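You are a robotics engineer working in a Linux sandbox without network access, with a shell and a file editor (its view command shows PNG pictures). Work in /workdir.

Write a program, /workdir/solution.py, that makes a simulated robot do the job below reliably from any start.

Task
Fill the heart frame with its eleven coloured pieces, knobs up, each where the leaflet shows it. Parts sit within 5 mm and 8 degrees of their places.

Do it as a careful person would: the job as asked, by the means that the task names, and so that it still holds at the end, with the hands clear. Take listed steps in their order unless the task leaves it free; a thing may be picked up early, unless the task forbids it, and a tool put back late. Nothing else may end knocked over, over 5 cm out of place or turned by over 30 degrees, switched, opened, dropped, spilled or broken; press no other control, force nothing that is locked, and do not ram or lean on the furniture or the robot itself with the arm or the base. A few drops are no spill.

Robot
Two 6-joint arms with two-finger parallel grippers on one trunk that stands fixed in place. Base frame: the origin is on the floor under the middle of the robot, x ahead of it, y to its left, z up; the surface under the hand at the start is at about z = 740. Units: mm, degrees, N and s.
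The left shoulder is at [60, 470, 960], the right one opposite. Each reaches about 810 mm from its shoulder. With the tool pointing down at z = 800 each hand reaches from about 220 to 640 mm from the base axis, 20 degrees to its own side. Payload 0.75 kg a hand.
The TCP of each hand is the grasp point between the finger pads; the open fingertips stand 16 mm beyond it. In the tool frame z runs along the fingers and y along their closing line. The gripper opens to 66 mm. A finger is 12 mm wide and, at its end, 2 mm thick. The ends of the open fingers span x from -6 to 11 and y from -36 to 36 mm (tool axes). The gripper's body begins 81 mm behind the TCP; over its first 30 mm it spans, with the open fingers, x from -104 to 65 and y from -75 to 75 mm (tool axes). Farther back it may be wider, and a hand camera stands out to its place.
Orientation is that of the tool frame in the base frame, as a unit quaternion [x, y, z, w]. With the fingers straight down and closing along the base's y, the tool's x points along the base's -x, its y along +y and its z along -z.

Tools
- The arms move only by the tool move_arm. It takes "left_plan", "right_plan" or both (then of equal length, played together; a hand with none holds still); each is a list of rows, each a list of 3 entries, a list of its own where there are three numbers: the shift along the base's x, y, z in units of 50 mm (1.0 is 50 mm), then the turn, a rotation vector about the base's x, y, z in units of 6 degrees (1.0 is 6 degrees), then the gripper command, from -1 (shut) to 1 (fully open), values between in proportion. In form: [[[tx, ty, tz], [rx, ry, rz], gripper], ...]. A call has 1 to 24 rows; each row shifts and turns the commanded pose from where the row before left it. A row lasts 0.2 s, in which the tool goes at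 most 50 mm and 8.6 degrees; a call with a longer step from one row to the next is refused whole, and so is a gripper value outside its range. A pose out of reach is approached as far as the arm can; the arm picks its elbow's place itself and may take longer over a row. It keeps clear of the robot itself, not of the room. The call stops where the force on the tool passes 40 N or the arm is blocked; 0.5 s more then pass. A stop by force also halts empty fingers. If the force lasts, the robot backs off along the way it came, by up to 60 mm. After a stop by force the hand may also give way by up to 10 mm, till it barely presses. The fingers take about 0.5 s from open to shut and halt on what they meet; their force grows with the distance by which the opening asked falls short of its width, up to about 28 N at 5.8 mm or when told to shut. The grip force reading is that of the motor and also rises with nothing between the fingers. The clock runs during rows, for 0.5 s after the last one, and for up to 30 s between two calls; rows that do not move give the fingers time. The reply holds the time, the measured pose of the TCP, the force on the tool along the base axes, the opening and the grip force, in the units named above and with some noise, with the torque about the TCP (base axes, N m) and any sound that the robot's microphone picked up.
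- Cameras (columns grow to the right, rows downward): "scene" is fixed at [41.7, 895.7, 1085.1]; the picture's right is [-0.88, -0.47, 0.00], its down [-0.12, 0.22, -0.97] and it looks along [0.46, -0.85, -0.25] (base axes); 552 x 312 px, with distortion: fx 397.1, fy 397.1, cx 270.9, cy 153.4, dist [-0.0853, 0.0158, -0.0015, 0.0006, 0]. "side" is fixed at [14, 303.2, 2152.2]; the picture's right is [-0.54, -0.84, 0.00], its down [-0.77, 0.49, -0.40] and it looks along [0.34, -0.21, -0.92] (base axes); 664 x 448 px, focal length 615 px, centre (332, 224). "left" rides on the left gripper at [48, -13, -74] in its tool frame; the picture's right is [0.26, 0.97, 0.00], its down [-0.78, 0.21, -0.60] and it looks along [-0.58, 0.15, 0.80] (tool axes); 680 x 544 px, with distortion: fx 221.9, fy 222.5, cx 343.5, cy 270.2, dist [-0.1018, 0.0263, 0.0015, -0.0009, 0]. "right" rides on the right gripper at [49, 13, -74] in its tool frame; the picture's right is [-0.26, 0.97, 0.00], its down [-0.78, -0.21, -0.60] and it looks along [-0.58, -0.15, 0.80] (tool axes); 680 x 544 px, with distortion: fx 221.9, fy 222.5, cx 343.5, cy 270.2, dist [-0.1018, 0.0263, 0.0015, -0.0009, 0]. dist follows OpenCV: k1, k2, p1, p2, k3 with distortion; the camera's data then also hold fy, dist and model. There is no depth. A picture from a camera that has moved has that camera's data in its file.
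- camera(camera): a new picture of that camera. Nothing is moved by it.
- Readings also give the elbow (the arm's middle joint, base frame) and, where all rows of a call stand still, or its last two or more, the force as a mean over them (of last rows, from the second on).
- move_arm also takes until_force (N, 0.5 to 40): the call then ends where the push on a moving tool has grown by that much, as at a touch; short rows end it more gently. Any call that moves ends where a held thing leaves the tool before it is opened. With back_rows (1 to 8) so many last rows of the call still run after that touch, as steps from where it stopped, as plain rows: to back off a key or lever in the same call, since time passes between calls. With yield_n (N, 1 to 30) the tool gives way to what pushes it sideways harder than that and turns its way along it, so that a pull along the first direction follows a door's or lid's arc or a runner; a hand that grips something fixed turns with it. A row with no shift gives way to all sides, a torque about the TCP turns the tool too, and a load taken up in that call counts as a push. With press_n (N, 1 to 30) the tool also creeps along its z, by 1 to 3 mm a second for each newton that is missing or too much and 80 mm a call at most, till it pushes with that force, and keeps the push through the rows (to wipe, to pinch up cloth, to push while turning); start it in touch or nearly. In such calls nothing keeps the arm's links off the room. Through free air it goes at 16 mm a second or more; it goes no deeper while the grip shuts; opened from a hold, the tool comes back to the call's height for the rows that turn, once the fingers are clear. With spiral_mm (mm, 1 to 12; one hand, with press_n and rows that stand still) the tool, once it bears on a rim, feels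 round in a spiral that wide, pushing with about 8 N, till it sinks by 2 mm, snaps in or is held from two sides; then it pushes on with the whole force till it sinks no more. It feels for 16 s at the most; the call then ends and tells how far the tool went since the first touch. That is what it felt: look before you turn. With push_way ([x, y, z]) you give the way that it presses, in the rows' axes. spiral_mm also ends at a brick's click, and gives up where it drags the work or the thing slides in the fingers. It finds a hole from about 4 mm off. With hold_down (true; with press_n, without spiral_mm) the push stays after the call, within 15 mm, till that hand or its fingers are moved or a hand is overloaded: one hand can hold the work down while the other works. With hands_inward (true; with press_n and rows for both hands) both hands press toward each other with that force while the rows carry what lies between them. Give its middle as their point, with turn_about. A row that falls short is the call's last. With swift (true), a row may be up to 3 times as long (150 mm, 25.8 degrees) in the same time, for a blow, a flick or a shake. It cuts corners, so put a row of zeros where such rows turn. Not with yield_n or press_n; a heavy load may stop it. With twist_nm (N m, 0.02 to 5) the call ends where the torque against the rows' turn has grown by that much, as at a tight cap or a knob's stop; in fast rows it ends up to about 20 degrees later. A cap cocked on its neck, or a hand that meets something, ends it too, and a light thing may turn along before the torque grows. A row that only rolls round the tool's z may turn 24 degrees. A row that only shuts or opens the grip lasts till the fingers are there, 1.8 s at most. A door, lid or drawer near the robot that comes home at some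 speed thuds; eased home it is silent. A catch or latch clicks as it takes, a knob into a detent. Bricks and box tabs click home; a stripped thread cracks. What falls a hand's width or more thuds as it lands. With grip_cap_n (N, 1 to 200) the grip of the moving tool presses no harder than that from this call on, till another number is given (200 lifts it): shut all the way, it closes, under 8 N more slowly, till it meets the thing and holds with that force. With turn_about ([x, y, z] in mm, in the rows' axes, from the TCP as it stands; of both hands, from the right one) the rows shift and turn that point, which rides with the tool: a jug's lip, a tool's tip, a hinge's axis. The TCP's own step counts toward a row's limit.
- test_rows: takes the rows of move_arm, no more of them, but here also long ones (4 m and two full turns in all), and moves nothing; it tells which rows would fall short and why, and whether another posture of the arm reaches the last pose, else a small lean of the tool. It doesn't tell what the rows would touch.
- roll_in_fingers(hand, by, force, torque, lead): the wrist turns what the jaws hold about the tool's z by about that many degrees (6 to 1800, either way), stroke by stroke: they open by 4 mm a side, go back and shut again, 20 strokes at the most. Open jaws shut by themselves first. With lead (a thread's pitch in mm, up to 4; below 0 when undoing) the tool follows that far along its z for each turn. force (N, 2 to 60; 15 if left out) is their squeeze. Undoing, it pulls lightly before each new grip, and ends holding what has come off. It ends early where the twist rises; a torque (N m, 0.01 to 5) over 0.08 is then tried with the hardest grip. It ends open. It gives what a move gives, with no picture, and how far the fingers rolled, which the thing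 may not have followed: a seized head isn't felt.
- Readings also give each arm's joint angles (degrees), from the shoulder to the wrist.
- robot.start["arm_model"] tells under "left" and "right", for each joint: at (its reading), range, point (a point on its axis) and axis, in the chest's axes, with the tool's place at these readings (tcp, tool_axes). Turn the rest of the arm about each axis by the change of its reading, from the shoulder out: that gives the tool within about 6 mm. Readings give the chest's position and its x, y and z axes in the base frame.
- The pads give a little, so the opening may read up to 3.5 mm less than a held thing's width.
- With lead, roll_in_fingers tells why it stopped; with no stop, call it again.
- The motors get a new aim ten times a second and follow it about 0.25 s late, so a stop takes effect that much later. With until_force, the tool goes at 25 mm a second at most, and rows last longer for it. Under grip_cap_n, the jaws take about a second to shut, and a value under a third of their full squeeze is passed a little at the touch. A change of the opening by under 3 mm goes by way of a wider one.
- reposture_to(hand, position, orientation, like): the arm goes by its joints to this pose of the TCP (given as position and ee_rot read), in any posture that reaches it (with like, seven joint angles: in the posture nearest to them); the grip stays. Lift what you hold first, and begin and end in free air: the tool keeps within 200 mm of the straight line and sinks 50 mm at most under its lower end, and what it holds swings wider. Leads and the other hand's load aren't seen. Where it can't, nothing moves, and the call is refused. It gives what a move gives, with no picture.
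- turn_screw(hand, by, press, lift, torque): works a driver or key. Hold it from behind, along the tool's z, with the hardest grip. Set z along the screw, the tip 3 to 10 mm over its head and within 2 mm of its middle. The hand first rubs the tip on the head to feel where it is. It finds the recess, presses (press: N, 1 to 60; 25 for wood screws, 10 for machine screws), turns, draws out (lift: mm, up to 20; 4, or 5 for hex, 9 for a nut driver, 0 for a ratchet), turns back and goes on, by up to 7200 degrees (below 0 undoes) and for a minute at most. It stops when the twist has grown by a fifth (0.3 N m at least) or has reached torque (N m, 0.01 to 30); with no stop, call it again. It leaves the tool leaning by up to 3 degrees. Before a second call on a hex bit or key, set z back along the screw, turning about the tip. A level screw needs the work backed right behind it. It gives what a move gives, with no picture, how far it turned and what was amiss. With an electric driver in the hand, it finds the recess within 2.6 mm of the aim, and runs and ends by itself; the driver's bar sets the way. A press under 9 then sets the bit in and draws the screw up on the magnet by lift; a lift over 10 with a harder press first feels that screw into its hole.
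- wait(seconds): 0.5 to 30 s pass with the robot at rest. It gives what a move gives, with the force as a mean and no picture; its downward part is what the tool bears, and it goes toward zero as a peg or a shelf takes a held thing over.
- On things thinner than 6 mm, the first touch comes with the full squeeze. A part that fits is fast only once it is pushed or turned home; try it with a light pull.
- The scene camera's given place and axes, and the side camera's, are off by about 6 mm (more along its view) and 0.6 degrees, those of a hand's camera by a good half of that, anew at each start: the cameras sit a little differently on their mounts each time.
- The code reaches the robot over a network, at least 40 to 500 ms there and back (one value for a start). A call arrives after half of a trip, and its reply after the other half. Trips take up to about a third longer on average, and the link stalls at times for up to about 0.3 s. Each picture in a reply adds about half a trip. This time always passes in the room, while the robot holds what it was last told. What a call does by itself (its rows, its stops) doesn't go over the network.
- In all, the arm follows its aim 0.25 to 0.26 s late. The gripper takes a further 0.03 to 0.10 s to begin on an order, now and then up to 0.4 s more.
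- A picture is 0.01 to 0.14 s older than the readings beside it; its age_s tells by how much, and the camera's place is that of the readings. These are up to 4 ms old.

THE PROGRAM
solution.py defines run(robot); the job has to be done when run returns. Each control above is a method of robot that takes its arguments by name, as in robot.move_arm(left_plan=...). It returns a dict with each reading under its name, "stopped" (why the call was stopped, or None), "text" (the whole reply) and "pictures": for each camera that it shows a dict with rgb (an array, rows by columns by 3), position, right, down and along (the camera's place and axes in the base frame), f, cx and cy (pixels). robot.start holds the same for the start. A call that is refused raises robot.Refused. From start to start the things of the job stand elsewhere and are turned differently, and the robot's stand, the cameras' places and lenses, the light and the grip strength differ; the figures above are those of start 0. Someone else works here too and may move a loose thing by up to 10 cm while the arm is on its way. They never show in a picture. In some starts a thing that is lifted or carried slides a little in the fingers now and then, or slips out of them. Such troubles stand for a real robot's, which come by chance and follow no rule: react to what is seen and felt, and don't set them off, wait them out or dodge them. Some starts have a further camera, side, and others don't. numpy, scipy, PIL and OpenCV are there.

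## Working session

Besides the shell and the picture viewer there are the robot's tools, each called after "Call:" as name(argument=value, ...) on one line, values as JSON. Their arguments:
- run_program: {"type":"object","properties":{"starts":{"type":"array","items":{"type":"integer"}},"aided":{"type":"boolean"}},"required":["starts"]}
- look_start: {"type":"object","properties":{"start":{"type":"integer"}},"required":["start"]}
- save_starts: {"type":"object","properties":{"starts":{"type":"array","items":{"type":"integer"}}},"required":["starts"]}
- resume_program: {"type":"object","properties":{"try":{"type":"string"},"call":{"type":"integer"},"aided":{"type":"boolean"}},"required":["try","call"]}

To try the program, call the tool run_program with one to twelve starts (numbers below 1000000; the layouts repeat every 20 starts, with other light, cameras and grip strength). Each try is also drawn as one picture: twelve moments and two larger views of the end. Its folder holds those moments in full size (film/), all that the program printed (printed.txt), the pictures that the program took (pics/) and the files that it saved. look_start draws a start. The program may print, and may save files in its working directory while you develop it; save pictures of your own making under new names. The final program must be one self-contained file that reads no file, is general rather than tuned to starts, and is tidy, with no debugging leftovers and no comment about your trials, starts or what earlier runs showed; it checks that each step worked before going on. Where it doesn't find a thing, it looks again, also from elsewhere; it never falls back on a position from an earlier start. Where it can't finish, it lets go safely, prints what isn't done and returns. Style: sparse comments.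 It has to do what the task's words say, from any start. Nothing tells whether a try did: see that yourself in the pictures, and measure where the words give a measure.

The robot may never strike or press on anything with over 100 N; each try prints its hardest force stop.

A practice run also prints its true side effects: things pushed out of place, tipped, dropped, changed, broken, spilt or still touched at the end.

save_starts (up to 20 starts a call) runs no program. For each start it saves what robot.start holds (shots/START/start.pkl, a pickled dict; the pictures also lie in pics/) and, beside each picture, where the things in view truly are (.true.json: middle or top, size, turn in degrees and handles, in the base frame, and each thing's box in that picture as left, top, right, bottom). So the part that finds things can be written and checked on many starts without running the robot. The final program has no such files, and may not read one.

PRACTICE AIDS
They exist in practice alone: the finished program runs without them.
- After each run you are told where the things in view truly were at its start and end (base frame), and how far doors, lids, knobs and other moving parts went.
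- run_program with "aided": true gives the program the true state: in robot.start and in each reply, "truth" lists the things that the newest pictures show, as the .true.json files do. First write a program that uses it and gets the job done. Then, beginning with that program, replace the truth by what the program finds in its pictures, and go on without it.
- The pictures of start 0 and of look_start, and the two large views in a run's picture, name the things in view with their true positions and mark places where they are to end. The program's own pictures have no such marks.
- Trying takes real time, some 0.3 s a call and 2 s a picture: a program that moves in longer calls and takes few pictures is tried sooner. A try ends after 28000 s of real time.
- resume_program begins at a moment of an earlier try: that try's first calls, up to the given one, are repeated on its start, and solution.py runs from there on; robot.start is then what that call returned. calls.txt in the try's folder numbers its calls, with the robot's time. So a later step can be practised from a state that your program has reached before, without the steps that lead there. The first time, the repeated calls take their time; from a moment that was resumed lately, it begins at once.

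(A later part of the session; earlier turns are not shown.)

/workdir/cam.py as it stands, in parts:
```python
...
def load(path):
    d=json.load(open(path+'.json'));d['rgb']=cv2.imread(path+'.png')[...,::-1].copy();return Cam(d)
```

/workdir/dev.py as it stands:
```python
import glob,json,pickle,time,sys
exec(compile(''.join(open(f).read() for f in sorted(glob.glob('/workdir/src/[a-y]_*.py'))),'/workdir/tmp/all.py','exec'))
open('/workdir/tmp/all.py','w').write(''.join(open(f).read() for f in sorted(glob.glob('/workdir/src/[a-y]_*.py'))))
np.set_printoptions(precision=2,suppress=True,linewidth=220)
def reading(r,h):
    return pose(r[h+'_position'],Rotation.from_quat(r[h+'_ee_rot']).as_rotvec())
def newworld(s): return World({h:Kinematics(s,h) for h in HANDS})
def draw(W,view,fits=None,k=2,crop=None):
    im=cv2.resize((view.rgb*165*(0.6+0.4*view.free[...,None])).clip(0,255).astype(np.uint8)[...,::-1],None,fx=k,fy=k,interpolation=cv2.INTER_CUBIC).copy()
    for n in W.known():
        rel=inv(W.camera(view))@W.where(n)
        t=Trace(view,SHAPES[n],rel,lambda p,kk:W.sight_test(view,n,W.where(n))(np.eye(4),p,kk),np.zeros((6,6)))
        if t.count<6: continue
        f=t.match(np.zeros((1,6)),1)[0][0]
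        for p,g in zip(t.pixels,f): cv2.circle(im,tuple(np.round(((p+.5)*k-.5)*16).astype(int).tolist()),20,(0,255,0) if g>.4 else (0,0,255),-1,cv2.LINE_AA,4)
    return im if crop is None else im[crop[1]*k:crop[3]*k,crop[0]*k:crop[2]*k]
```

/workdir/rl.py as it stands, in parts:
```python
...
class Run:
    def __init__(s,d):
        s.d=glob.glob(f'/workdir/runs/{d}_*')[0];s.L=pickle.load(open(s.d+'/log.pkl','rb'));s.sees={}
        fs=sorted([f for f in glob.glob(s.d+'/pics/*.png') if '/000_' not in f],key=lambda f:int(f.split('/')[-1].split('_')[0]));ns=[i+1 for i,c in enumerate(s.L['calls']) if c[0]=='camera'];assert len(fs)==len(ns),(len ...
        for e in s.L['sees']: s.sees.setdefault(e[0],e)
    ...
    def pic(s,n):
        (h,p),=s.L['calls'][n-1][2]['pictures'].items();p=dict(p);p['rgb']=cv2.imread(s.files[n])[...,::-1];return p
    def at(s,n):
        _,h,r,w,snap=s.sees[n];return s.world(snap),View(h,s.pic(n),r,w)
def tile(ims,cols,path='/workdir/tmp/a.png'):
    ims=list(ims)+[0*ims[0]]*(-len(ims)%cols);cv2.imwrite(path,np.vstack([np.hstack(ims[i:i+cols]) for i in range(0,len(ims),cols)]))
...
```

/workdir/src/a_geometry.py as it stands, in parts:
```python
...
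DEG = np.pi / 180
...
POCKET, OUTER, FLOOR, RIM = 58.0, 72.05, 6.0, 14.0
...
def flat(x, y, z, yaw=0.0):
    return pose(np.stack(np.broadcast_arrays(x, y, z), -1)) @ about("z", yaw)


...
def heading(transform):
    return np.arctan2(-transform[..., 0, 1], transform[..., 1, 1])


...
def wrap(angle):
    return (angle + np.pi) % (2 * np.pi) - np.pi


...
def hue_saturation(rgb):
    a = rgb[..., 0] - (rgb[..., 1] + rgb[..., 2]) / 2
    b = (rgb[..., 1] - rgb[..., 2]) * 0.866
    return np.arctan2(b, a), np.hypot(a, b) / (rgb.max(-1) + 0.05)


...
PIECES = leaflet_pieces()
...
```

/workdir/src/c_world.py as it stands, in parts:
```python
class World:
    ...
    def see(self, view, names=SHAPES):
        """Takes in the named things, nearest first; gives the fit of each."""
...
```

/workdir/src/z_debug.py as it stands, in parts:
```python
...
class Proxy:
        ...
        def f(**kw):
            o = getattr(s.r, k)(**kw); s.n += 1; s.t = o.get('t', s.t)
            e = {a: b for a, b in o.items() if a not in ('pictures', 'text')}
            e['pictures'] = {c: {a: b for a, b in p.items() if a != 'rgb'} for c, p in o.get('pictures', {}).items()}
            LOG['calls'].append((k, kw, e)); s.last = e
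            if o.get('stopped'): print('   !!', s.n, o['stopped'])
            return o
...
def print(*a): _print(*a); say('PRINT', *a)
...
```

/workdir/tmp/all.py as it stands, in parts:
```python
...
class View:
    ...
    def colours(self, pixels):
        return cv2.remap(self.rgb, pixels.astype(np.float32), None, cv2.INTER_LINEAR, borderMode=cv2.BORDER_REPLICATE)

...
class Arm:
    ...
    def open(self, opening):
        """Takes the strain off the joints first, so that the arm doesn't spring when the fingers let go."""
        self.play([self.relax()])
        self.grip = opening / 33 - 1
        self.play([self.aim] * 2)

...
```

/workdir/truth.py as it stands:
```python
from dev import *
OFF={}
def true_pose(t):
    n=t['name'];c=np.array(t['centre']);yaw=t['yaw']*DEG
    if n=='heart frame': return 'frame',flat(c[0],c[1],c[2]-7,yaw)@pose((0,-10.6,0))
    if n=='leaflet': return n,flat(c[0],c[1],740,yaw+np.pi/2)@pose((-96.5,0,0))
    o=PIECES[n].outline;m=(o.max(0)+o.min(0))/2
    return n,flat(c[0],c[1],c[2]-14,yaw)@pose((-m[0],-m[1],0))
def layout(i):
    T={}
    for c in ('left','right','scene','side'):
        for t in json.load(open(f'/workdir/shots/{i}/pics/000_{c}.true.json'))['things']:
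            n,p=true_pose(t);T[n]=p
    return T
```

Call:
run_program(starts=[21,22,23,24], aided=true)

```text
start 21: the program ran to its end; ended at 746 s after 461 calls; force stops 0; side effects: none; picture: runs/008_start21/film.png
truly, at the start (base frame, mm): heart frame middle [405.0, 42.0, 747.0], turned -171.0 degrees; red square middle [525.0, -362.0, 754.0], turned 85.0 degrees; yellow triangle middle [311.0, 279.0, 754.0], turned 24.0 degrees; blue rhomboid middle [334.0, 418.0, 754.0], turned -110.0 degrees; white triangle middle [341.0, -328.0, 754.0], turned 154.0 degrees; green triangle middle [534.0, 264.0, 754.0], turned -75.0 degrees; purple triangle middle [461.0, -152.0, 754.0], turned -5.0 degrees; orange quadrant middle [690.0, 379.0, 754.0], turned 47.0 degrees; teal wedge middle [536.0, 435.0, 754.0], turned 168.0 degrees; pink wedge middle [530.0, -227.0, 754.0], turned 80.0 degrees; black quadrant middle [427.0, 290.0, 754.0], turned -99.0 degrees; brown quadrant middle [296.0, -189.0, 754.0], turned -159.0 degrees; leaflet middle [717.0, 78.0, 873.0], turned -99.0 degrees
truly, at the end (base frame, mm): heart frame middle [405.0, 43.0, 747.0], turned -171.0 degrees; red square middle [397.0, 94.0, 760.0], turned 99.0 degrees; yellow triangle middle [360.0, 67.0, 760.0], turned -170.0 degrees; blue rhomboid middle [386.0, 31.0, 760.0], turned -170.0 degrees; white triangle middle [413.0, -5.0, 760.0], turned -170.0 degrees; green triangle middle [440.0, 81.0, 760.0], turned -171.0 degrees; purple triangle middle [446.0, 41.0, 760.0], turned -171.0 degrees; orange quadrant middle [341.0, 1.0, 760.0], turned -171.0 degrees; teal wedge middle [354.0, -27.0, 760.0], turned -171.0 degrees; pink wedge middle [395.0, -17.0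, 760.0], turned -169.0 degrees; black quadrant middle [456.0, -10.0, 760.0], turned -169.0 degrees; brown quadrant middle [479.0, 25.0, 760.0], turned -168.0 degrees
purple triangle: it isn't where it was
All eleven pieces are in place.

start 22: the program ran to its end; ended at 678 s after 502 calls; force stops 0; side effects: none; picture: runs/008_start22/film.png
truly, at the start (base frame, mm): heart frame middle [460.0, -38.0, 747.0], turned -94.0 degrees; red square middle [605.0, -452.0, 754.0], turned 133.0 degrees; yellow triangle middle [397.0, 174.0, 754.0], turned -13.0 degrees; blue rhomboid middle [348.0, 398.0, 754.0], turned -170.0 degrees; white triangle middle [346.0, -475.0, 754.0], turned 105.0 degrees; green triangle middle [567.0, 173.0, 754.0], turned -102.0 degrees; purple triangle middle [573.0, -301.0, 754.0], turned 171.0 degrees; orange quadrant middle [306.0, 265.0, 754.0], turned 163.0 degrees; teal wedge middle [434.0, 300.0, 754.0], turned 91.0 degrees; pink wedge middle [538.0, -215.0, 754.0], turned -73.0 degrees; black quadrant middle [526.0, 365.0, 754.0], turned 60.0 degrees; brown quadrant middle [375.0, -235.0, 754.0], turned 103.0 degrees; leaflet middle [748.0, -104.0, 873.0], turned -90.0 degrees
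truly, at the end (base frame, mm): heart frame middle [460.0, -38.0, 747.0], turned -94.0 degrees; red square middle [408.0, -34.0, 760.0], turned 176.0 degrees; yellow triangle middle [426.0, -77.0, 760.0], turned -94.0 degrees; blue rhomboid middle [468.0, -60.0, 760.0], turned 86.0 degrees; white triangle middle [510.0, -41.0, 760.0], turned -94.0 degrees; green triangle middle [433.0, 6.0, 760.0], turned -94.0 degrees; purple triangle middle [473.0, 2.0, 760.0], turned -93.0 degrees; orange quadrant middle [485.0, -110.0, 760.0], turned -94.0 degrees; teal wedge middle [516.0, -103.0, 760.0], turned -94.0 degrees; pink wedge middle [519.0, -62.0, 760.0], turned -94.0 degrees; black quadrant middle [523.0, 0.0, 760.0], turned -93.0 degrees; brown quadrant middle [495.0, 29.0, 760.0], turned -94.0 degrees
green triangle: it can't be made out in the fingers
black quadrant: the frame wasn't where it was
Not in place: black quadrant

start 23: the program ran to its end; ended at 393 s after 254 calls; force stops 0; side effects: heart orange is still touched; picture: runs/008_start23/film.png
truly, at the start (base frame, mm): heart frame middle [478.0, -43.0, 747.0], turned -95.0 degrees; red square middle [615.0, -387.0, 754.0], turned -131.0 degrees; yellow triangle middle [354.0, 155.0, 754.0], turned -2.0 degrees; blue rhomboid middle [489.0, 299.0, 754.0], turned 29.0 degrees; white triangle middle [480.0, -457.0, 754.0], turned 20.0 degrees; green triangle middle [580.0, 152.0, 754.0], turned -85.0 degrees; purple triangle middle [488.0, -279.0, 754.0], turned -133.0 degrees; orange quadrant middle [682.0, 235.0, 754.0], turned -5.0 degrees; teal wedge middle [350.0, 299.0, 754.0], turned -67.0 degrees; pink wedge middle [586.0, -292.0, 754.0], turned 91.0 degrees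; black quadrant middle [480.0, 181.0, 754.0], turned -110.0 degrees; brown quadrant middle [361.0, -240.0, 754.0], turned -21.0 degrees
truly, at the end (base frame, mm): heart frame middle [478.0, -43.0, 747.0], turned -95.0 degrees; red square middle [427.0, -39.0, 760.0], turned -95.0 degrees; yellow triangle middle [444.0, -82.0, 760.0], turned -94.0 degrees; blue rhomboid middle [485.0, -63.0, 760.0], turned 86.0 degrees; white triangle middle [528.0, -45.0, 760.0], turned -95.0 degrees; green triangle middle [450.0, 1.0, 760.0], turned -96.0 degrees; purple triangle middle [490.0, -3.0, 760.0], turned -96.0 degrees; orange quadrant middle [319.0, 465.0, 964.0], turned 22.0 degrees; teal wedge middle [350.0, 299.0, 754.0], turned -67.0 degrees; pink wedge middle [586.0, -292.0, 754.0], turned 91.0 degrees; black quadrant middle [480.0, 181.0, 754.0], turned -110.0 degrees; brown quadrant middle [513.0, 24.0, 760.0], turned -95.0 degrees
green triangle: it isn't where it was
orange quadrant: it can't be made out in the fingers
Stopped early: it can't be made out in the fingers
Not in place: orange quadrant, black quadrant, teal wedge, pink wedge

start 24: the program ran to its end; ended at 4 s after 3 calls; force stops 0; side effects: none; picture: runs/008_start24/film.png
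truly, at the start (base frame, mm): heart frame middle [442.0, 37.0, 747.0], turned -92.0 degrees; red square middle [578.0, -203.0, 754.0], turned 98.0 degrees; yellow triangle middle [359.0, 280.0, 754.0], turned -24.0 degrees; blue rhomboid middle [408.0, 397.0, 754.0], turned -10.0 degrees; white triangle middle [473.0, -283.0, 754.0], turned -126.0 degrees; green triangle middle [611.0, 175.0, 754.0], turned -116.0 degrees; purple triangle middle [434.0, -176.0, 754.0], turned 89.0 degrees; orange quadrant middle [595.0, 353.0, 754.0], turned 90.0 degrees; teal wedge middle [453.0, 533.0, 754.0], turned 156.0 degrees; pink wedge middle [643.0, -350.0, 754.0], turned 179.0 degrees; black quadrant middle [497.0, 255.0, 754.0], turned -84.0 degrees; brown quadrant middle [354.0, -157.0, 754.0], turned -24.0 degrees
truly, at the end (base frame, mm): heart frame middle [442.0, 37.0, 747.0], turned -92.0 degrees; red square middle [578.0, -203.0, 754.0], turned 98.0 degrees; yellow triangle middle [359.0, 280.0, 754.0], turned -24.0 degrees; blue rhomboid middle [408.0, 397.0, 754.0], turned -10.0 degrees; white triangle middle [473.0, -283.0, 754.0], turned -126.0 degrees; green triangle middle [611.0, 175.0, 754.0], turned -116.0 degrees; purple triangle middle [434.0, -176.0, 754.0], turned 89.0 degrees; orange quadrant middle [595.0, 353.0, 754.0], turned 90.0 degrees; teal wedge middle [453.0, 533.0, 754.0], turned 156.0 degrees; pink wedge middle [643.0, -350.0, 754.0], turned 179.0 degrees; black quadrant middle [497.0, 255.0, 754.0], turned -84.0 degrees; brown quadrant middle [354.0, -157.0, 754.0], turned -24.0 degrees
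Stopped early: 1.0090909090909088 is not a number from -1 to 1
CRASH Traceback (most recent call last):
  File "solution.py", line 1566, in run
    try: _run(PX)
         ~~~~^^^^
  File "solution.py", line 1492, in run
    job.park(hand)
    ~~~~~~~~^^^^^^
  File "solution.py", line 1224, in park
    self.fly(hand, self.home(hand))
    ~~~~~~~~^^^^^^^^^^^^^^^^^^^^^^^
  File "solution.py", line 1217, in fly
    self.move(hand, path)
    ~~~~~~~~~^^^^^^^^^^^^
  File "solution.py", line 1166, in move
    arm.follow([arm.kinematics.joints(self.world.reading_for(hand, tool)) for tool in tools], free)
    ~~~~~~~~~~^^^^^^^^^^^^^^^^^^^^^^^^^^^^^^^^^^^^^^^^^^^^^^^^^^^^^^^^^^^^^^^^^^^^^^^^^^^^^^^^^^^^^
  File "solution.py", line 963, in follow
    self.play(aims)
    ~~~~~~~~~^^^^^^
  File "solution.py", line 941, in play
    reply = self.robot.move_arm(**{self.hand + "_plan": rows[first:first + 24]})
  File "solution.py", line 1504, in f
    o = getattr(s.r, k)(**kw); s.n += 1; s.t = o.get('t', s.t)
           ~~~~~~~~~~~~^^
Refused: 1.0090909090909088 is not a number from -1 to 1
```

```bash
cd /workdir && cat > ev.py <<'EOF'
from truth import *
def track(L):
    T={};out=[]
    for i,c in enumerate([(0,0,L['start'])]+L['calls']):
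        for t in c[2].get('truth') or []:
            n,p=true_pose(t);T[n]=p
        out.append(dict(T))
    return out
def offs(T):
    r={}
    for n in PIECES:
        if n not in T: continue
        s=T['frame']@flat(*PIECES[n].slot,FLOOR)@PIECES[n].twins;s=s[np.abs(wrap(heading(s)-heading(T[n]))).argmin()];o=inv(s)@T[n];r[n]=np.r_[o[:3,3],heading(o)/DEG]
    return r
if __name__=='__main__':
  for d in sorted(sum([glob.glob(f'/workdir/runs/{a}*') for a in sys.argv[1:]],[])):
    L=pickle.load(open(d+'/log.pkl','rb'));tr=track(L)
    if 'frame' not in tr[-1]: continue
    o=offs(tr[-1]);print(d.split('/')[-1],' '.join(f'{n[:3]} {norm(v[:2]):.1f}/{v[3]:.0f}'+(f'z{v[2]:.0f}' if abs(v[2])>.6 else '') for n,v in o.items()))
EOF
python3 ev.py 008; python3 -c "
import pickle
L=pickle.load(open('runs/008_start21/log.pkl','rb'));c=[c for c in L['calls'] if c[0]=='camera'][20];print(c[2]['truth'][:2])"; for s in 21 22 23; do echo == $s; grep -v -e ' see ' -e align -e 'lower . OK' runs/008_start$s/debug.txt | cut -c1-150; done
```

```text
008_start21 red 0.1/0 gre 1.2/0 yel 0.5/1 pur 1.6/0 blu 1.0/1 whi 2.2/1 bro 1.4/3 ora 1.1/0 bla 1.5/2 tea 1.4/0 pin 2.4/2
008_start22 red 0.7/0 gre 1.4/-0 yel 0.3/-0 pur 0.5/1 blu 1.0/0 whi 0.9/-0 bro 0.9/-0 ora 0.5/-0 bla 1.5/1 tea 0.8/-0 pin 1.1/-0
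008_start23 red 0.6/-0 gre 0.8/-1 yel 0.9/1 pur 1.3/-1 blu 1.7/1 whi 2.5/-0 bro 1.4/-0 ora 614.1/117z204 bla 196.7/-15z-6 tea 450.4/28z-6 pin 214.6/-174z-6
008_start24 red 306.0/10z-6 gre 218.7/-24z-6 yel 294.4/68z-6 pur 254.1/-179z-6 blu 383.3/82z-6 whi 315.0/-34z-6 bro 294.7/68z-6 ora 417.6/-178z-6 bla 180.0/8z-6 tea 548.4/-112z-6 pin 386.2/-89z-6
[{'name': 'heart frame', 'centre': [405.0, 42.0, 747.0], 'size': [246.0, 225.0, 14.0], 'yaw': -171.0, 'tilt': 0, 'foot_top_z': [740.0, 754.0]}, {'name': 'red square', 'centre': [397.0, 94.0, 760.0], 'size': [81.0, 81.0, 28.0], 'yaw': 99.0, 'tilt': 0, 'foot_top_z': [746.0, 774.0]}]
== 21
[18 32s] find red square [3, 5, 7, 9, 12, 14, 16, 18] [ 527.6 -354.8  740.    -4.6    0. ]
[18 32s] find green triangle [3, 5, 7, 9, 12, 14, 16, 18] [537.9 270.5 740.1 -75.7   0. ]
[18 32s] find yellow triangle [3, 5, 7, 9, 12, 14, 16, 18] [308.6 287.3 740.   24.2   0. ]
[18 32s] find purple triangle [3, 5, 7, 9, 12, 14, 16, 18] [ 456.7 -157.7  740.    -4.7    0. ]
[18 32s] find blue rhomboid [3, 5, 7, 9, 12, 14, 16, 18] [334.3 416.9 740.   69.7   0. ]
[18 32s] find brown quadrant [3, 5, 7, 9, 12, 14, 16, 18] [ 303.1 -182.3  740.  -159.5    0. ]
[18 32s] find orange quadrant [3, 5, 7, 9, 12, 14, 16, 18] [692.3 383.3 740.   48.    0. ]
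[18 32s] find teal wedge [3, 5, 7, 9, 12, 14, 16, 18] [538.7 428.4 740.  167.4   0. ]
[18 32s] find pink wedge [3, 5, 7, 9, 12, 14, 16, 18] [ 525.2 -216.8  740.    80.1    0. ]
[18 32s] find frame [3, 5, 7, 9, 12, 14, 16, 18] [ 403.2   54.2  740.  -171.     0. ]
[18 32s] find leaflet [627.   93.3 740.5  -9.2   1.1]
[18 32s] find white triangle [3, 5, 7, 9, 12, 14, 16, 18] [ 344.1 -319.5  740.   154.     0. ]
[18 32s] find black quadrant [3, 5, 7, 9, 12, 14, 16, 18] [433.7 291.3 740.  -99.2   0. ]
[18 32s] PLAN red square right lean 25 final from [ 523.8 -360.   740.    -5.5    0. ]
[47 97s] DONE red square [-0.1  1.3  0.1  0.2  0. ]
[47 97s] PLAN green triangle left lean 0 final from [538.3 266.5 740.1 -75.    0. ]
[78 145s] DONE green triangle [-0.5 -0.5  0.1  0.   0.1]
[78 145s] PLAN yellow triangle left lean 0 final from [308.2 285.8 740.   24.    0. ]
[108 189s] DONE yellow triangle [ 0.3 -1.1  0.1  0.1  0. ]
[108 189s] PLAN purple triangle right lean -20 final from [ 458.9 -157.2  740.    -4.7    0. ]
[111 198s] find purple triangle [111] NOT FOUND
[111 198s] PRINT purple triangle: it isn't where it was
[113 202s] find purple triangle [113] NOT FOUND
[115 207s] find purple triangle [115] [ 459.  -157.   740.    -4.6    0. ]
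[115 207s] PLAN purple triangle right lean -20 final from [ 459.  -157.   740.    -4.6    0. ]
[142 246s] DONE purple triangle [-0.2 -0.8  0.1 -0.6  0. ]
[142 246s] PLAN blue rhomboid left lean -5 final from [333.7 418.  740.   69.7   0. ]
[174 294s] DONE blue rhomboid [0.2 1.5 0.2 0.1 0. ]
[174 294s] PLAN white triangle right lean -10 final from [ 342.6 -319.3  740.   153.9    0. ]
[205 342s] DONE white triangle [-0.4 -2.7  0.1 -0.1  0.1]
[205 342s] PLAN brown quadrant right lean -25 final from [ 299.2 -186.7  740.  -159.4    0. ]
[233 387s] DONE brown quadrant [ 0.2 -2.1  0.1  0.6  0. ]
[233 387s] PLAN orange quadrant left lean -25 stage [550. 225. 740.  30.   0.] from [691.9 382.2 740.   47.4   0. ]
[252 425s] PLAN orange quadrant left lean 0 final from [550.3 226.  740.   30.2   0. ]
[282 470s] DONE orange quadrant [-1.   1.3  0.2 -0.3  0.1]
[282 470s] PLAN black quadrant left lean -20 final from [431.3 289.5 740.  -99.4   0. ]
[311 511s] DONE black quadrant [-1.3  1.1  0.3  0.6  0.1]
[311 511s] PLAN teal wedge left lean -10 final from [540.8 427.3 740.  167.4   0. ]
[339 556s] DONE teal wedge [-0.1  1.9  0.3  0.3  0.1]
[339 556s] PLAN pink wedge right lean 0 final from [ 522.4 -220.5  740.    79.9    0. ]
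[368 601s] PLAN pink wedge right lean 0 final from [ 388.5  -23.2  746.  -171.6    0. ]
[396 638s] DONE pink wedge [-1.9 -2.4  0.2  0.   0.1]
[401 654s] INSPECT red square True [-0.5  1.4  1.   0.1  1.6]
[401 654s] INSPECT green triangle True [-0.4 -0.6  1.3 -0.1  2.6]
[401 654s] INSPECT yellow triangle True [ 0.6 -1.5 -0.2  0.3  1.5]
[401 654s] INSPECT purple triangle True [ 1.4 -1.3 -0.   0.2  1.4]
[401 654s] INSPECT blue rhomboid True [-0.8  1.2  0.3  0.4  1.8]
[401 654s] INSPECT white triangle False [-3.5 -2.3  0.2  0.1  1.4]
[401 654s] INSPECT brown quadrant True [-0.2 -1.9  1.4  2.4  0.7]
[401 654s] INSPECT orange quadrant True [ 0.5 -0.   1.7 -0.   0.8]
[401 654s] INSPECT black quadrant True [-0.4  0.4  1.8  1.   1.5]
[401 654s] INSPECT teal wedge True [0.  1.1 0.2 0.2 0.9]
[401 654s] INSPECT pink wedge True [-2.2 -3.  -0.   0.   1.1]
[401 654s] PLAN white triangle left lean -10 final from [ 412.9    1.1  746.  -171.     1.4]
[425 685s] DONE white triangle [ 0.5 -2.2  0.2  1.1  0.1]
[429 696s] INSPECT red square False [-0.4  0.9  2.3 -0.   1.5]
[429 696s] INSPECT green triangle True [-0.1 -0.7  1.8 -0.2  2.8]
[429 696s] INSPECT yellow triangle True [ 0.5 -1.5  0.2  0.4  1.7]
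[429 696s] INSPECT purple triangle True [ 1.7 -1.3  0.4  0.3  2.8]
[429 696s] INSPECT blue rhomboid True [-0.5  1.   1.1  0.6  2.6]
[429 696s] INSPECT white triangle True [-0.9 -2.4  0.2  2.3  1.4]
[429 696s] INSPECT brown quadrant True [-0.  -1.8  1.5  2.7  1.1]
[429 696s] INSPECT orange quadrant False [ 0.3 -0.1  2.2  0.   1. ]
[429 696s] INSPECT black quadrant True [-0.7  0.4  1.9  2.1  1. ]
[429 696s] INSPECT teal wedge True [0.1 1.1 0.4 0.3 0.8]
[429 696s] INSPECT pink wedge True [-1.4 -2.2 -0.3  1.4  0.6]
[429 696s] PLAN red square left lean 0 final from [393.9  93.8 748.2   8.8   1.5]
[456 731s] DONE red square [-0.5  1.1  0.2  0.2  0.1]
[456 731s] DONE orange quadrant [ 0.3 -0.1  2.1  0.   1.1]
[460 741s] INSPECT red square True [-0.1  1.9 -0.1  0.1  1.3]
[460 741s] INSPECT green triangle True [-0.4 -0.3  1.9  0.1  2.9]
[460 741s] INSPECT yellow triangle True [ 1.  -1.3  0.4  0.6  1.9]
[460 741s] INSPECT purple triangle True [ 0.2 -2.8  0.2  0.3  0.7]
[460 741s] INSPECT blue rhomboid True [-1.2  1.5  1.6  0.3  1.9]
[460 741s] INSPECT white triangle True [-1.  -2.2 -0.6  2.2  1.5]
[460 741s] INSPECT brown quadrant True [ 0.  -1.8  1.8  2.9  1.2]
[460 741s] INSPECT orange quadrant True [0.5 0.1 2.1 0.1 1.4]
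[460 741s] INSPECT black quadrant True [-0.8  0.4  1.7  2.2  0.9]
[460 741s] INSPECT teal wedge True [0.2 1.2 0.3 0.1 0.5]
[460 741s] INSPECT pink wedge True [-1.4 -1.9 -0.6  1.6  0.3]
[461 746s] PRINT All eleven pieces are in place.
[461 746s] cpu 65 bands [array([1.6, 9.1, 3.5, 1.4, 1.8, 2. ]), array([1.6, 8.6, 3.2, 0.9, 1.9, 1.2])]
== 22
[18 27s] find red square [3, 5, 7, 9, 12, 14, 16, 18] [ 606.7 -441.3  740.1 -134.9    0. ]
[18 27s] find green triangle [3, 5, 7, 9, 12, 14, 16, 18] [ 566.4  175.3  740.  -101.     0. ]
[18 27s] find yellow triangle [3, 5, 7, 9, 12, 14, 16, 18] [394.1 180.4 740.  -13.2   0. ]
[18 27s] find purple triangle [3, 5, 7, 9, 12, 14, 16, 18] [ 573.  -291.2  740.   170.9    0. ]
[18 27s] find blue rhomboid [3, 5, 7, 9, 12, 14, 16, 18] [ 346.4  398.2  740.  -170.9    0. ]
[18 27s] find brown quadrant [3, 5, 7, 9, 12, 14, 16, 18] [ 375.3 -240.1  740.   102.9    0. ]
[18 27s] find orange quadrant [3, 5, 7, 9, 12, 14, 16, 18] [298.5 267.3 740.  163.2   0. ]
[18 27s] find teal wedge [3, 5, 7, 9, 12, 14, 16, 18] [425.6 292.9 740.   91.2   0. ]
[18 27s] find pink wedge [3, 5, 7, 9, 12, 14, 16, 18] [ 540.6 -214.9  740.   -72.2    0. ]
[18 27s] find frame [3, 5, 7, 9, 12, 14, 16, 18] [447.8 -33.9 740.  -93.9   0. ]
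[18 27s] find leaflet [ 655.4 -101.8  740.3    0.2    0.6]
[18 27s] find white triangle [3, 5, 7, 9, 12, 14, 16, 18] [ 351.7 -471.7  740.   105.2    0. ]
[18 27s] find black quadrant [3, 5, 7, 9, 12, 14, 16, 18] [518.4 367.6 740.   60.    0. ]
[18 27s] PLAN red square right lean 0 final from [ 601.  -448.5  740.2 -136.8    0. ]
[48 83s] DONE red square [-0.8  0.6  0.   0.2  0. ]
[48 83s] PLAN green triangle left lean 10 final from [ 569.   172.   740.  -101.4    0. ]
[59 100s] PRINT green triangle: it can't be made out in the fingers
[69 113s] PLAN green triangle left lean 10 final from [ 551.6  174.7  740.  -102.     0. ]
[96 142s] DONE green triangle [-0.8 -0.2  0.1  0.   0.1]
[96 142s] PLAN yellow triangle left lean 25 final from [395.6 180.9 740.  -13.3   0. ]
[126 175s] DONE yellow triangle [0.6 0.1 0.1 0.3 0.1]
[126 175s] PLAN purple triangle right lean 20 final from [ 570.4 -291.8  740.   170.7    0. ]
[165 221s] DONE purple triangle [0.9 0.5 0.2 0.1 0.1]
[165 221s] PLAN blue rhomboid left lean 30 final from [ 346.1  397.8  740.  -170.4    0. ]
[193 258s] DONE blue rhomboid [-1.3  0.1  0.3  0.5  0.1]
[193 258s] PLAN white triangle right lean -20 final from [ 350.9 -468.   740.   105.1    0. ]
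[223 299s] DONE white triangle [-0.2 -1.3  0.3 -0.1  0.1]
[223 299s] PLAN brown quadrant right lean -30 final from [ 374.7 -239.   740.1  103.3    0.1]
[248 332s] DONE brown quadrant [-0.  -0.3  0.2 -1.   0.1]
[248 332s] PLAN orange quadrant left lean 0 stage [325.  25. 740. 160.   0.] from [299.1 267.5 740.  163.2   0. ]
[268 365s] PLAN orange quadrant right lean 0 final from [325.6  23.7 740.  160.4   0. ]
[298 405s] DONE orange quadrant [-0.2 -0.3  0.3  0.4  0.1]
[298 405s] PLAN black quadrant left lean 25 final from [519.7 368.2 740.   59.9   0. ]
[313 430s] find frame [313] [449.6 -35.7 740.  -93.9   0. ]
[313 430s] PRINT black quadrant: the frame wasn't where it was
[321 441s] PLAN black quadrant right lean 25 final from [350.7  48.7 740.  -49.3   0. ]
[350 477s] DONE black quadrant [-1.5  0.5  0.2  0.8  0.1]
[350 477s] PLAN teal wedge left lean 0 stage [325.  25. 740.  60.   0.] from [428.2 293.6 740.   91.6   0. ]
[369 507s] PLAN teal wedge right lean -10 final from [327.   25.2 740.   60.2   0. ]
[402 552s] DONE teal wedge [0.2 1.7 0.2 0.  0.1]
[402 552s] PLAN pink wedge right lean 15 final from [ 543.8 -218.1  739.9  -73.     0.1]
[428 582s] DONE pink wedge [-1.6  0.2  0.3  0.8  0.1]
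[432 592s] INSPECT red square False [ 0.1  0.3  3.6 -0.   0.5]
[432 592s] INSPECT green triangle True [-1.4 -0.9 -1.7  0.2  0.9]
[432 592s] INSPECT yellow triangle True [ 1.3 -0.9  0.9  0.3  1.4]
[432 592s] INSPECT purple triangle True [ 1.3 -0.5 -0.8  0.3  1.2]
[432 592s] INSPECT blue rhomboid True [-1.5  1.   1.5  0.   0.8]
[432 592s] INSPECT white triangle True [-0.9 -1.5 -0.5  0.5  1. ]
[432 592s] INSPECT brown quadrant True [-0.2 -0.9  0.3 -0.1  0.9]
[432 592s] INSPECT orange quadrant True [ 0.9 -0.7  1.5  0.5  2.7]
[432 592s] INSPECT black quadrant True [-0.8  0.1  1.4  1.6  0.4]
[432 592s] INSPECT teal wedge True [-0.2  0.9  0.5  0.4  1.2]
[432 592s] INSPECT pink wedge True [-1.8 -1.4  2.   0.5  1. ]
[432 592s] PLAN red square right lean 0 final from [408.9 -33.3 749.4 -94.1   0.5]
[458 621s] DONE red square [-0.3 -1.7  0.2  0.   0.1]
[462 629s] INSPECT red square True [ 0.4 -1.   1.6 -0.1  0.6]
[462 629s] INSPECT green triangle True [-1.4 -0.1  0.1  0.4  0.6]
[462 629s] INSPECT yellow triangle True [ 1.3 -1.   1.   0.2  1.6]
[462 629s] INSPECT purple triangle True [ 1.3  0.2 -0.6  0.5  1.3]
[462 629s] INSPECT blue rhomboid True [-1.7  1.2  1.5 -0.1  1.4]
[462 629s] INSPECT white triangle True [-0.8 -1.9  0.4  0.4  0.9]
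[462 629s] INSPECT brown quadrant True [ 0.  -1.1 -0.1  0.1  1.1]
[462 629s] INSPECT orange quadrant True [ 0.8 -0.9  1.6  0.3  2.8]
[462 629s] INSPECT black quadrant True [-0.8 -0.2  1.6  1.6  0.4]
[462 629s] INSPECT teal wedge True [-0.2  0.6  0.9  0.2  1.3]
[462 629s] INSPECT pink wedge False [-1.9 -1.9  2.4  0.6  0.5]
[462 629s] PLAN pink wedge right lean -20 final from [521.4 -65.9 748.1 -93.5   0.4]
[497 666s] DONE pink wedge [-1.   1.1  0.3  0.2  0.1]
[501 673s] INSPECT red square True [ 0.6 -0.9  2.2 -0.1  0.5]
[501 673s] INSPECT green triangle True [-1.5 -0.  -0.1  0.3  0.5]
[501 673s] INSPECT yellow triangle True [ 1.3 -1.   1.1  0.3  1.5]
[501 673s] INSPECT purple triangle True [ 1.4  0.2 -0.4  0.5  1.5]
[501 673s] INSPECT blue rhomboid True [-1.8  1.1  1.7 -0.1  1.5]
[501 673s] INSPECT white triangle True [-0.9 -1.7  0.3  0.6  1.1]
[501 673s] INSPECT brown quadrant True [-0.  -1.  -0.4 -0.4  0.8]
[501 673s] INSPECT orange quadrant True [ 1.  -0.8  1.6  0.5  3.1]
[501 673s] INSPECT black quadrant False [-0.5 -0.3  2.2  1.8  0.7]
[501 673s] INSPECT teal wedge True [-0.   0.6  1.2  1.   0.9]
[501 673s] INSPECT pink wedge True [-1.1  0.4  0.9  0.5  2.3]
[502 678s] PRINT Not in place: black quadrant
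[502 678s] cpu 65 bands [array([1.2, 9. , 3.1, 1.1, 1.7, 1.7]), array([1.1, 9.4, 2.7, 1.1, 1.7, 1.5])]
== 23
[18 29s] find red square [3, 5, 7, 9, 12, 14, 16, 18] [ 616.  -388.   740.2  -42.2    0. ]
[18 29s] find green triangle [3, 5, 7, 9, 12, 14, 16, 18] [582.2 155.2 740.  -85.1   0. ]
[18 29s] find yellow triangle [3, 5, 7, 9, 12, 14, 16, 18] [354.  164.2 740.   -1.9   0. ]
[18 29s] find purple triangle [3, 5, 7, 9, 12, 14, 16, 18] [ 481.4 -272.3  740.  -132.6    0. ]
[18 29s] find blue rhomboid [3, 5, 7, 9, 12, 14, 16, 18] [489.4 300.  740.   29.2   0. ]
[18 29s] find brown quadrant [3, 5, 7, 9, 12, 14, 16, 18] [ 354.7 -239.5  740.   -21.9    0. ]
[18 29s] find orange quadrant [3, 5, 7, 9, 12, 14, 16, 18] [685.3 232.1 740.   -6.    0. ]
[18 29s] find teal wedge [3, 5, 7, 9, 12, 14, 16, 18] [353.  307.3 740.  -67.5   0. ]
[18 29s] find pink wedge [3, 5, 7, 9, 12, 14, 16, 18] [ 579.1 -285.8  740.    91.3    0. ]
[18 29s] find frame [3, 5, 7, 9, 12, 14, 16, 18] [468.5 -41.3 740.  -94.7   0. ]
[18 29s] find leaflet [672.1 -92.1 740.7  -3.    0.8]
[18 29s] find white triangle [3, 5, 7, 9, 12, 14, 16, 18] [ 478.5 -462.2  740.    20.6    0. ]
[18 29s] find black quadrant [3, 5, 7, 9, 12, 14, 16, 18] [ 486.7  179.2  740.  -110.6    0. ]
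[18 29s] PLAN red square right lean -5 final from [ 612.5 -387.5  740.2  -41.2    0. ]
[46 89s] DONE red square [ 0.5 -1.3  0.1 -0.3  0. ]
[46 89s] PLAN green triangle left lean 15 final from [587.2 150.6 740.  -85.4   0. ]
[50 101s] find green triangle [50] [626.1 201.2 740.  -77.8   0. ]
[50 101s] PRINT green triangle: it isn't where it was
[50 101s] PLAN green triangle left lean 20 final from [626.1 201.2 740.  -77.8   0. ]
[82 139s] DONE green triangle [-0.3  1.4  0.1 -1.   0. ]
[82 139s] PLAN yellow triangle left lean 30 final from [355.1 162.  740.   -2.1   0. ]
[108 174s] DONE yellow triangle [1.9 1.2 0.1 0.3 0. ]
[108 174s] PLAN purple triangle right lean 20 final from [ 480.2 -274.2  740.  -133.1    0. ]
[137 215s] DONE purple triangle [-2.   1.1  0.2  0.   0.1]
[137 215s] PLAN blue rhomboid left lean 0 stage [375.  75. 740.  30.   0.] from [488.  298.  740.   29.3   0. ]
[155 244s] PLAN blue rhomboid right lean 20 final from [375.7  73.7 740.   29.6   0. ]
[181 283s] DONE blue rhomboid [ 0.5 -0.3  0.2  0.9  0.1]
[181 283s] PLAN white triangle right lean -20 final from [ 478.  -461.4  740.    20.4    0. ]
[208 324s] DONE white triangle [-1.1 -0.3  0.3  0.1  0.1]
[208 324s] PLAN brown quadrant right lean 30 final from [ 352.7 -236.8  740.   -21.3    0.1]
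[238 364s] DONE brown quadrant [ 0.  -0.5  0.3 -1.   0.1]
[238 364s] PLAN orange quadrant left lean 30 stage [350.  25. 740.  -0.   0.] from [686.2 234.7 739.9  -5.7   0. ]
[251 386s] PRINT orange quadrant: it can't be made out in the fingers
[253 388s] PRINT Stopped early: it can't be made out in the fingers
[254 393s] PRINT Not in place: orange quadrant, black quadrant, teal wedge, pink wedge
[254 393s] cpu 44 bands [array([1.3, 9.4, 4.2, 1.3, 2. , 1.7]), array([1.3, 9.4, 3.9, 1. , 1.5, 0.6])]
```

```bash
cd /workdir && sed -i "s|glob.glob(f'/workdir/runs/{d}_\*')\[0\]|glob.glob(f'/workdir/runs/*_start{d}')[-1]|" rl.py && cat > fv.py <<'EOF'
from rl import *
# fv.py zoom crop start:call ...
k=int(sys.argv[1]);crop=tuple(map(int,sys.argv[2].split(',')));ims=[];RS={}
for a in sys.argv[3:]:
    d,n=a.split(':');n=int(n);R=RS.setdefault(d,Run(d));W,v=R.at(n);F=W.see(v)
    print(a,{a[:3]:(round(float(f.quality),2),int(f.extent),round(float(getattr(f,'surprise',0)),1)) for a,f in F.items() if f.extent>45});ims.append(draw(W,v,k=k,crop=crop))
tile(ims,max(1,1700//ims[0].shape[1]))
EOF
grep -B3 -e "^\[111 " runs/008_start21/debug.txt | head -5;  grep -e "^\[5[5-9] " -e "^\[31[01] " runs/008_start22/debug.txt; grep -e "^\[24[5-9] " -e "^\[25[0-3] " runs/008_start23/debug.txt; python3 fv.py 1 0,0,680,544 21:111 22:59 22:311 23:251
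```

```text
[108 189s]   see l fra92 yel87 red89 bla86 blu87 tea82
[108 189s] DONE yellow triangle [ 0.3 -1.1  0.1  0.1  0. ]
[108 189s] PLAN purple triangle right lean -20 final from [ 458.9 -157.2  740.    -4.7    0. ]
[111 198s]   see r fra83 pur!50 pin69 bro79 gre86 lea93
[111 198s] find purple triangle [111] NOT FOUND
[59 100s]   see l gre!53 fra78 lea77 pin70 pur84 | gre off [-177.8  117.5   36.6   -7.9    1.6] held [ 6.1  0.  30.9]
[59 100s] PRINT green triangle: it can't be made out in the fingers
[311 427s]   see l fra!54 bla73 bro75 pur83 gre82 whi84 red87 blu72 yel85 ora88 lea92 | bla off [-2.7 -1.7 43.6  0.   0.3] held [11.1  0.1 30.4]
[246 381s]   align 2 [-0.5 -1.  -1.4 -0.2  0.1 -0. ] -> [ 0.7  0.1  0.5 -0.2  0.1 -0.2]
[251 386s]   see l ora!49 lea94 | ora off [-369.   154.4   39.3   88.9    0.6] held [14.2 -0.  28.5]
[251 386s] PRINT orange quadrant: it can't be made out in the fingers
[253 388s]   see l ora!49 lea94 | ora off [-384.3  144.    44.7   89.1    0.2] held [14.3 -0.  28.5]
[253 388s] PRINT Stopped early: it can't be made out in the fingers
21:111 {'fra': (0.83, 284, 0.4), 'pur': (0.5, 276, 0.4), 'pin': (0.69, 99, 0.5), 'bro': (0.79, 195, 1.3), 'gre': (0.86, 91, 0.9), 'lea': (0.93, 240, 0.2)}
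22:59 {'gre': (0.53, 156, 1.1), 'fra': (0.78, 366, 1.4), 'lea': (0.77, 271, 1.3), 'pin': (0.7, 108, 0.5), 'pur': (0.84, 65, 0.8)}
22:311 {'fra': (0.54, 475, 0.5), 'bla': (0.73, 262, 1.3), 'bro': (0.75, 339, 0.6), 'pur': (0.83, 300, 2.2), 'gre': (0.82, 179, 1.4), 'whi': (0.84, 173, 1.2), 'red': (0.87, 268, 1.2), 'blu': (0.72, 368, 0.3), 'yel': (0.85, 276, 1.1), 'ora': (0.88, 100, 0.4), 'lea': (0.92, 451, 1.7)}
23:251 {'ora': (0.49, 285, 0.9), 'lea': (0.94, 261, 0.5)}
```

View /workdir/tmp/a.png

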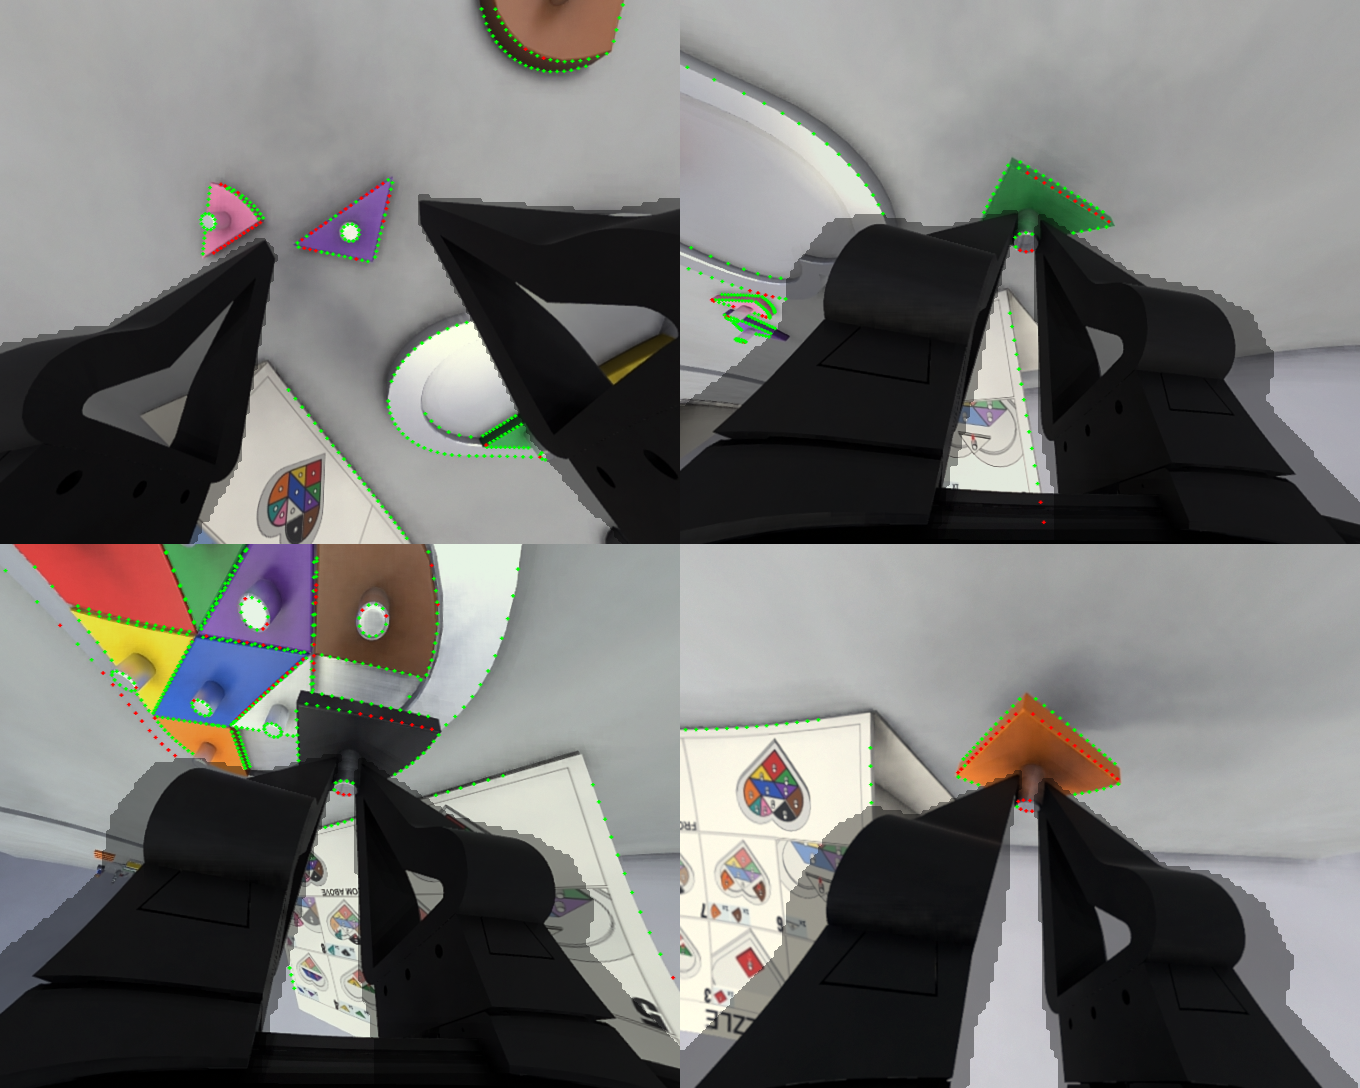

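```bash
cd /workdir && python3 - <<'EOF'
from rl import *
R=Run('21');W,v=R.at(111);F=W.see(v);f=F['purple triangle'];t=f.trace
raw=cv2.resize(R.pic(111)['rgb'][160:280,190:410,::-1],None,fx=4,fy=4,interpolation=cv2.INTER_CUBIC)
tile([raw,draw(W,v,k=4,crop=(190,160,410,280))],2)
P=PIECES['purple triangle']
for i in range(0,t.count,7):
    c=v.colours((t.pixels[i]+np.arange(-4,5,2)[:,None]*t.across[i])[None])[0];h,s=hue_saturation(c)
    print(i,t.kind[i],t.wall[i].round(1),t.peaks[i,:2],t.strength[i,:2],(h/DEG).round(),s.round(2),c.mean(1))
print(P.hue/DEG,P.saturation)
EOF
```

```text
0 0.0 -0.5 [ 0.06 -1.57] [0.81 0.46] [ -91.  -92.  -93. -101. -107.] [0.39 0.4  0.23 0.03 0.01] [0.72 0.73 0.64 0.7  0.71]
7 0.0 -0.5 [ 0.3 -1.7] [0.77 0.41] [-90. -92. -90. -60. -23.] [0.36 0.37 0.24 0.02 0.01] [0.75 0.68 0.57 0.61 0.64]
14 0.0 -0.5 [     -1.47 -635000.69] [0.34 0.  ] [-90. -91. -92. -67.  -9.] [0.41 0.4  0.25 0.03 0.01] [0.72 0.68 0.58 0.6  0.6 ]
21 0.0 -3.4 [      -1.09 -3348604.11] [0.57 0.  ] [-92. -92. -93. -84. -67.] [0.44 0.42 0.29 0.04 0.02] [0.67 0.64 0.49 0.52 0.56]
28 0.0 -3.4 [       0.08 -2350729.25] [0.78 0.  ] [-91. -92. -91. -88.  25.] [0.41 0.41 0.27 0.03 0.01] [0.7  0.67 0.61 0.65 0.68]
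35 0.0 -1.5 [-0.13 -1.76] [0.8  0.24] [-91. -91. -90. -52.  26.] [0.4  0.39 0.2  0.02 0.01] [0.7  0.68 0.66 0.67 0.7 ]
42 0.0 -1.6 [      -1.57 -2560533.21] [0.52 0.  ] [-90. -91. -92. -56. -25.] [0.38 0.38 0.24 0.02 0.01] [0.79 0.73 0.6  0.62 0.65]
49 2.0 -0.1 [ 0.06 -4.23] [0.95 0.  ] [  61.   58. -101.  -94.  -91.] [0.06 0.04 0.04 0.3  0.4 ] [1.43 1.43 1.04 0.6  0.59]
56 2.0 -2.2 [    -0.81 534854.42] [0.93 0.  ] [ 55.  62. -85. -95. -94.] [0.06 0.05 0.04 0.23 0.37] [1.39 1.39 0.91 0.69 0.6 ]
-92.1105791489331 0.3954333062225429
```

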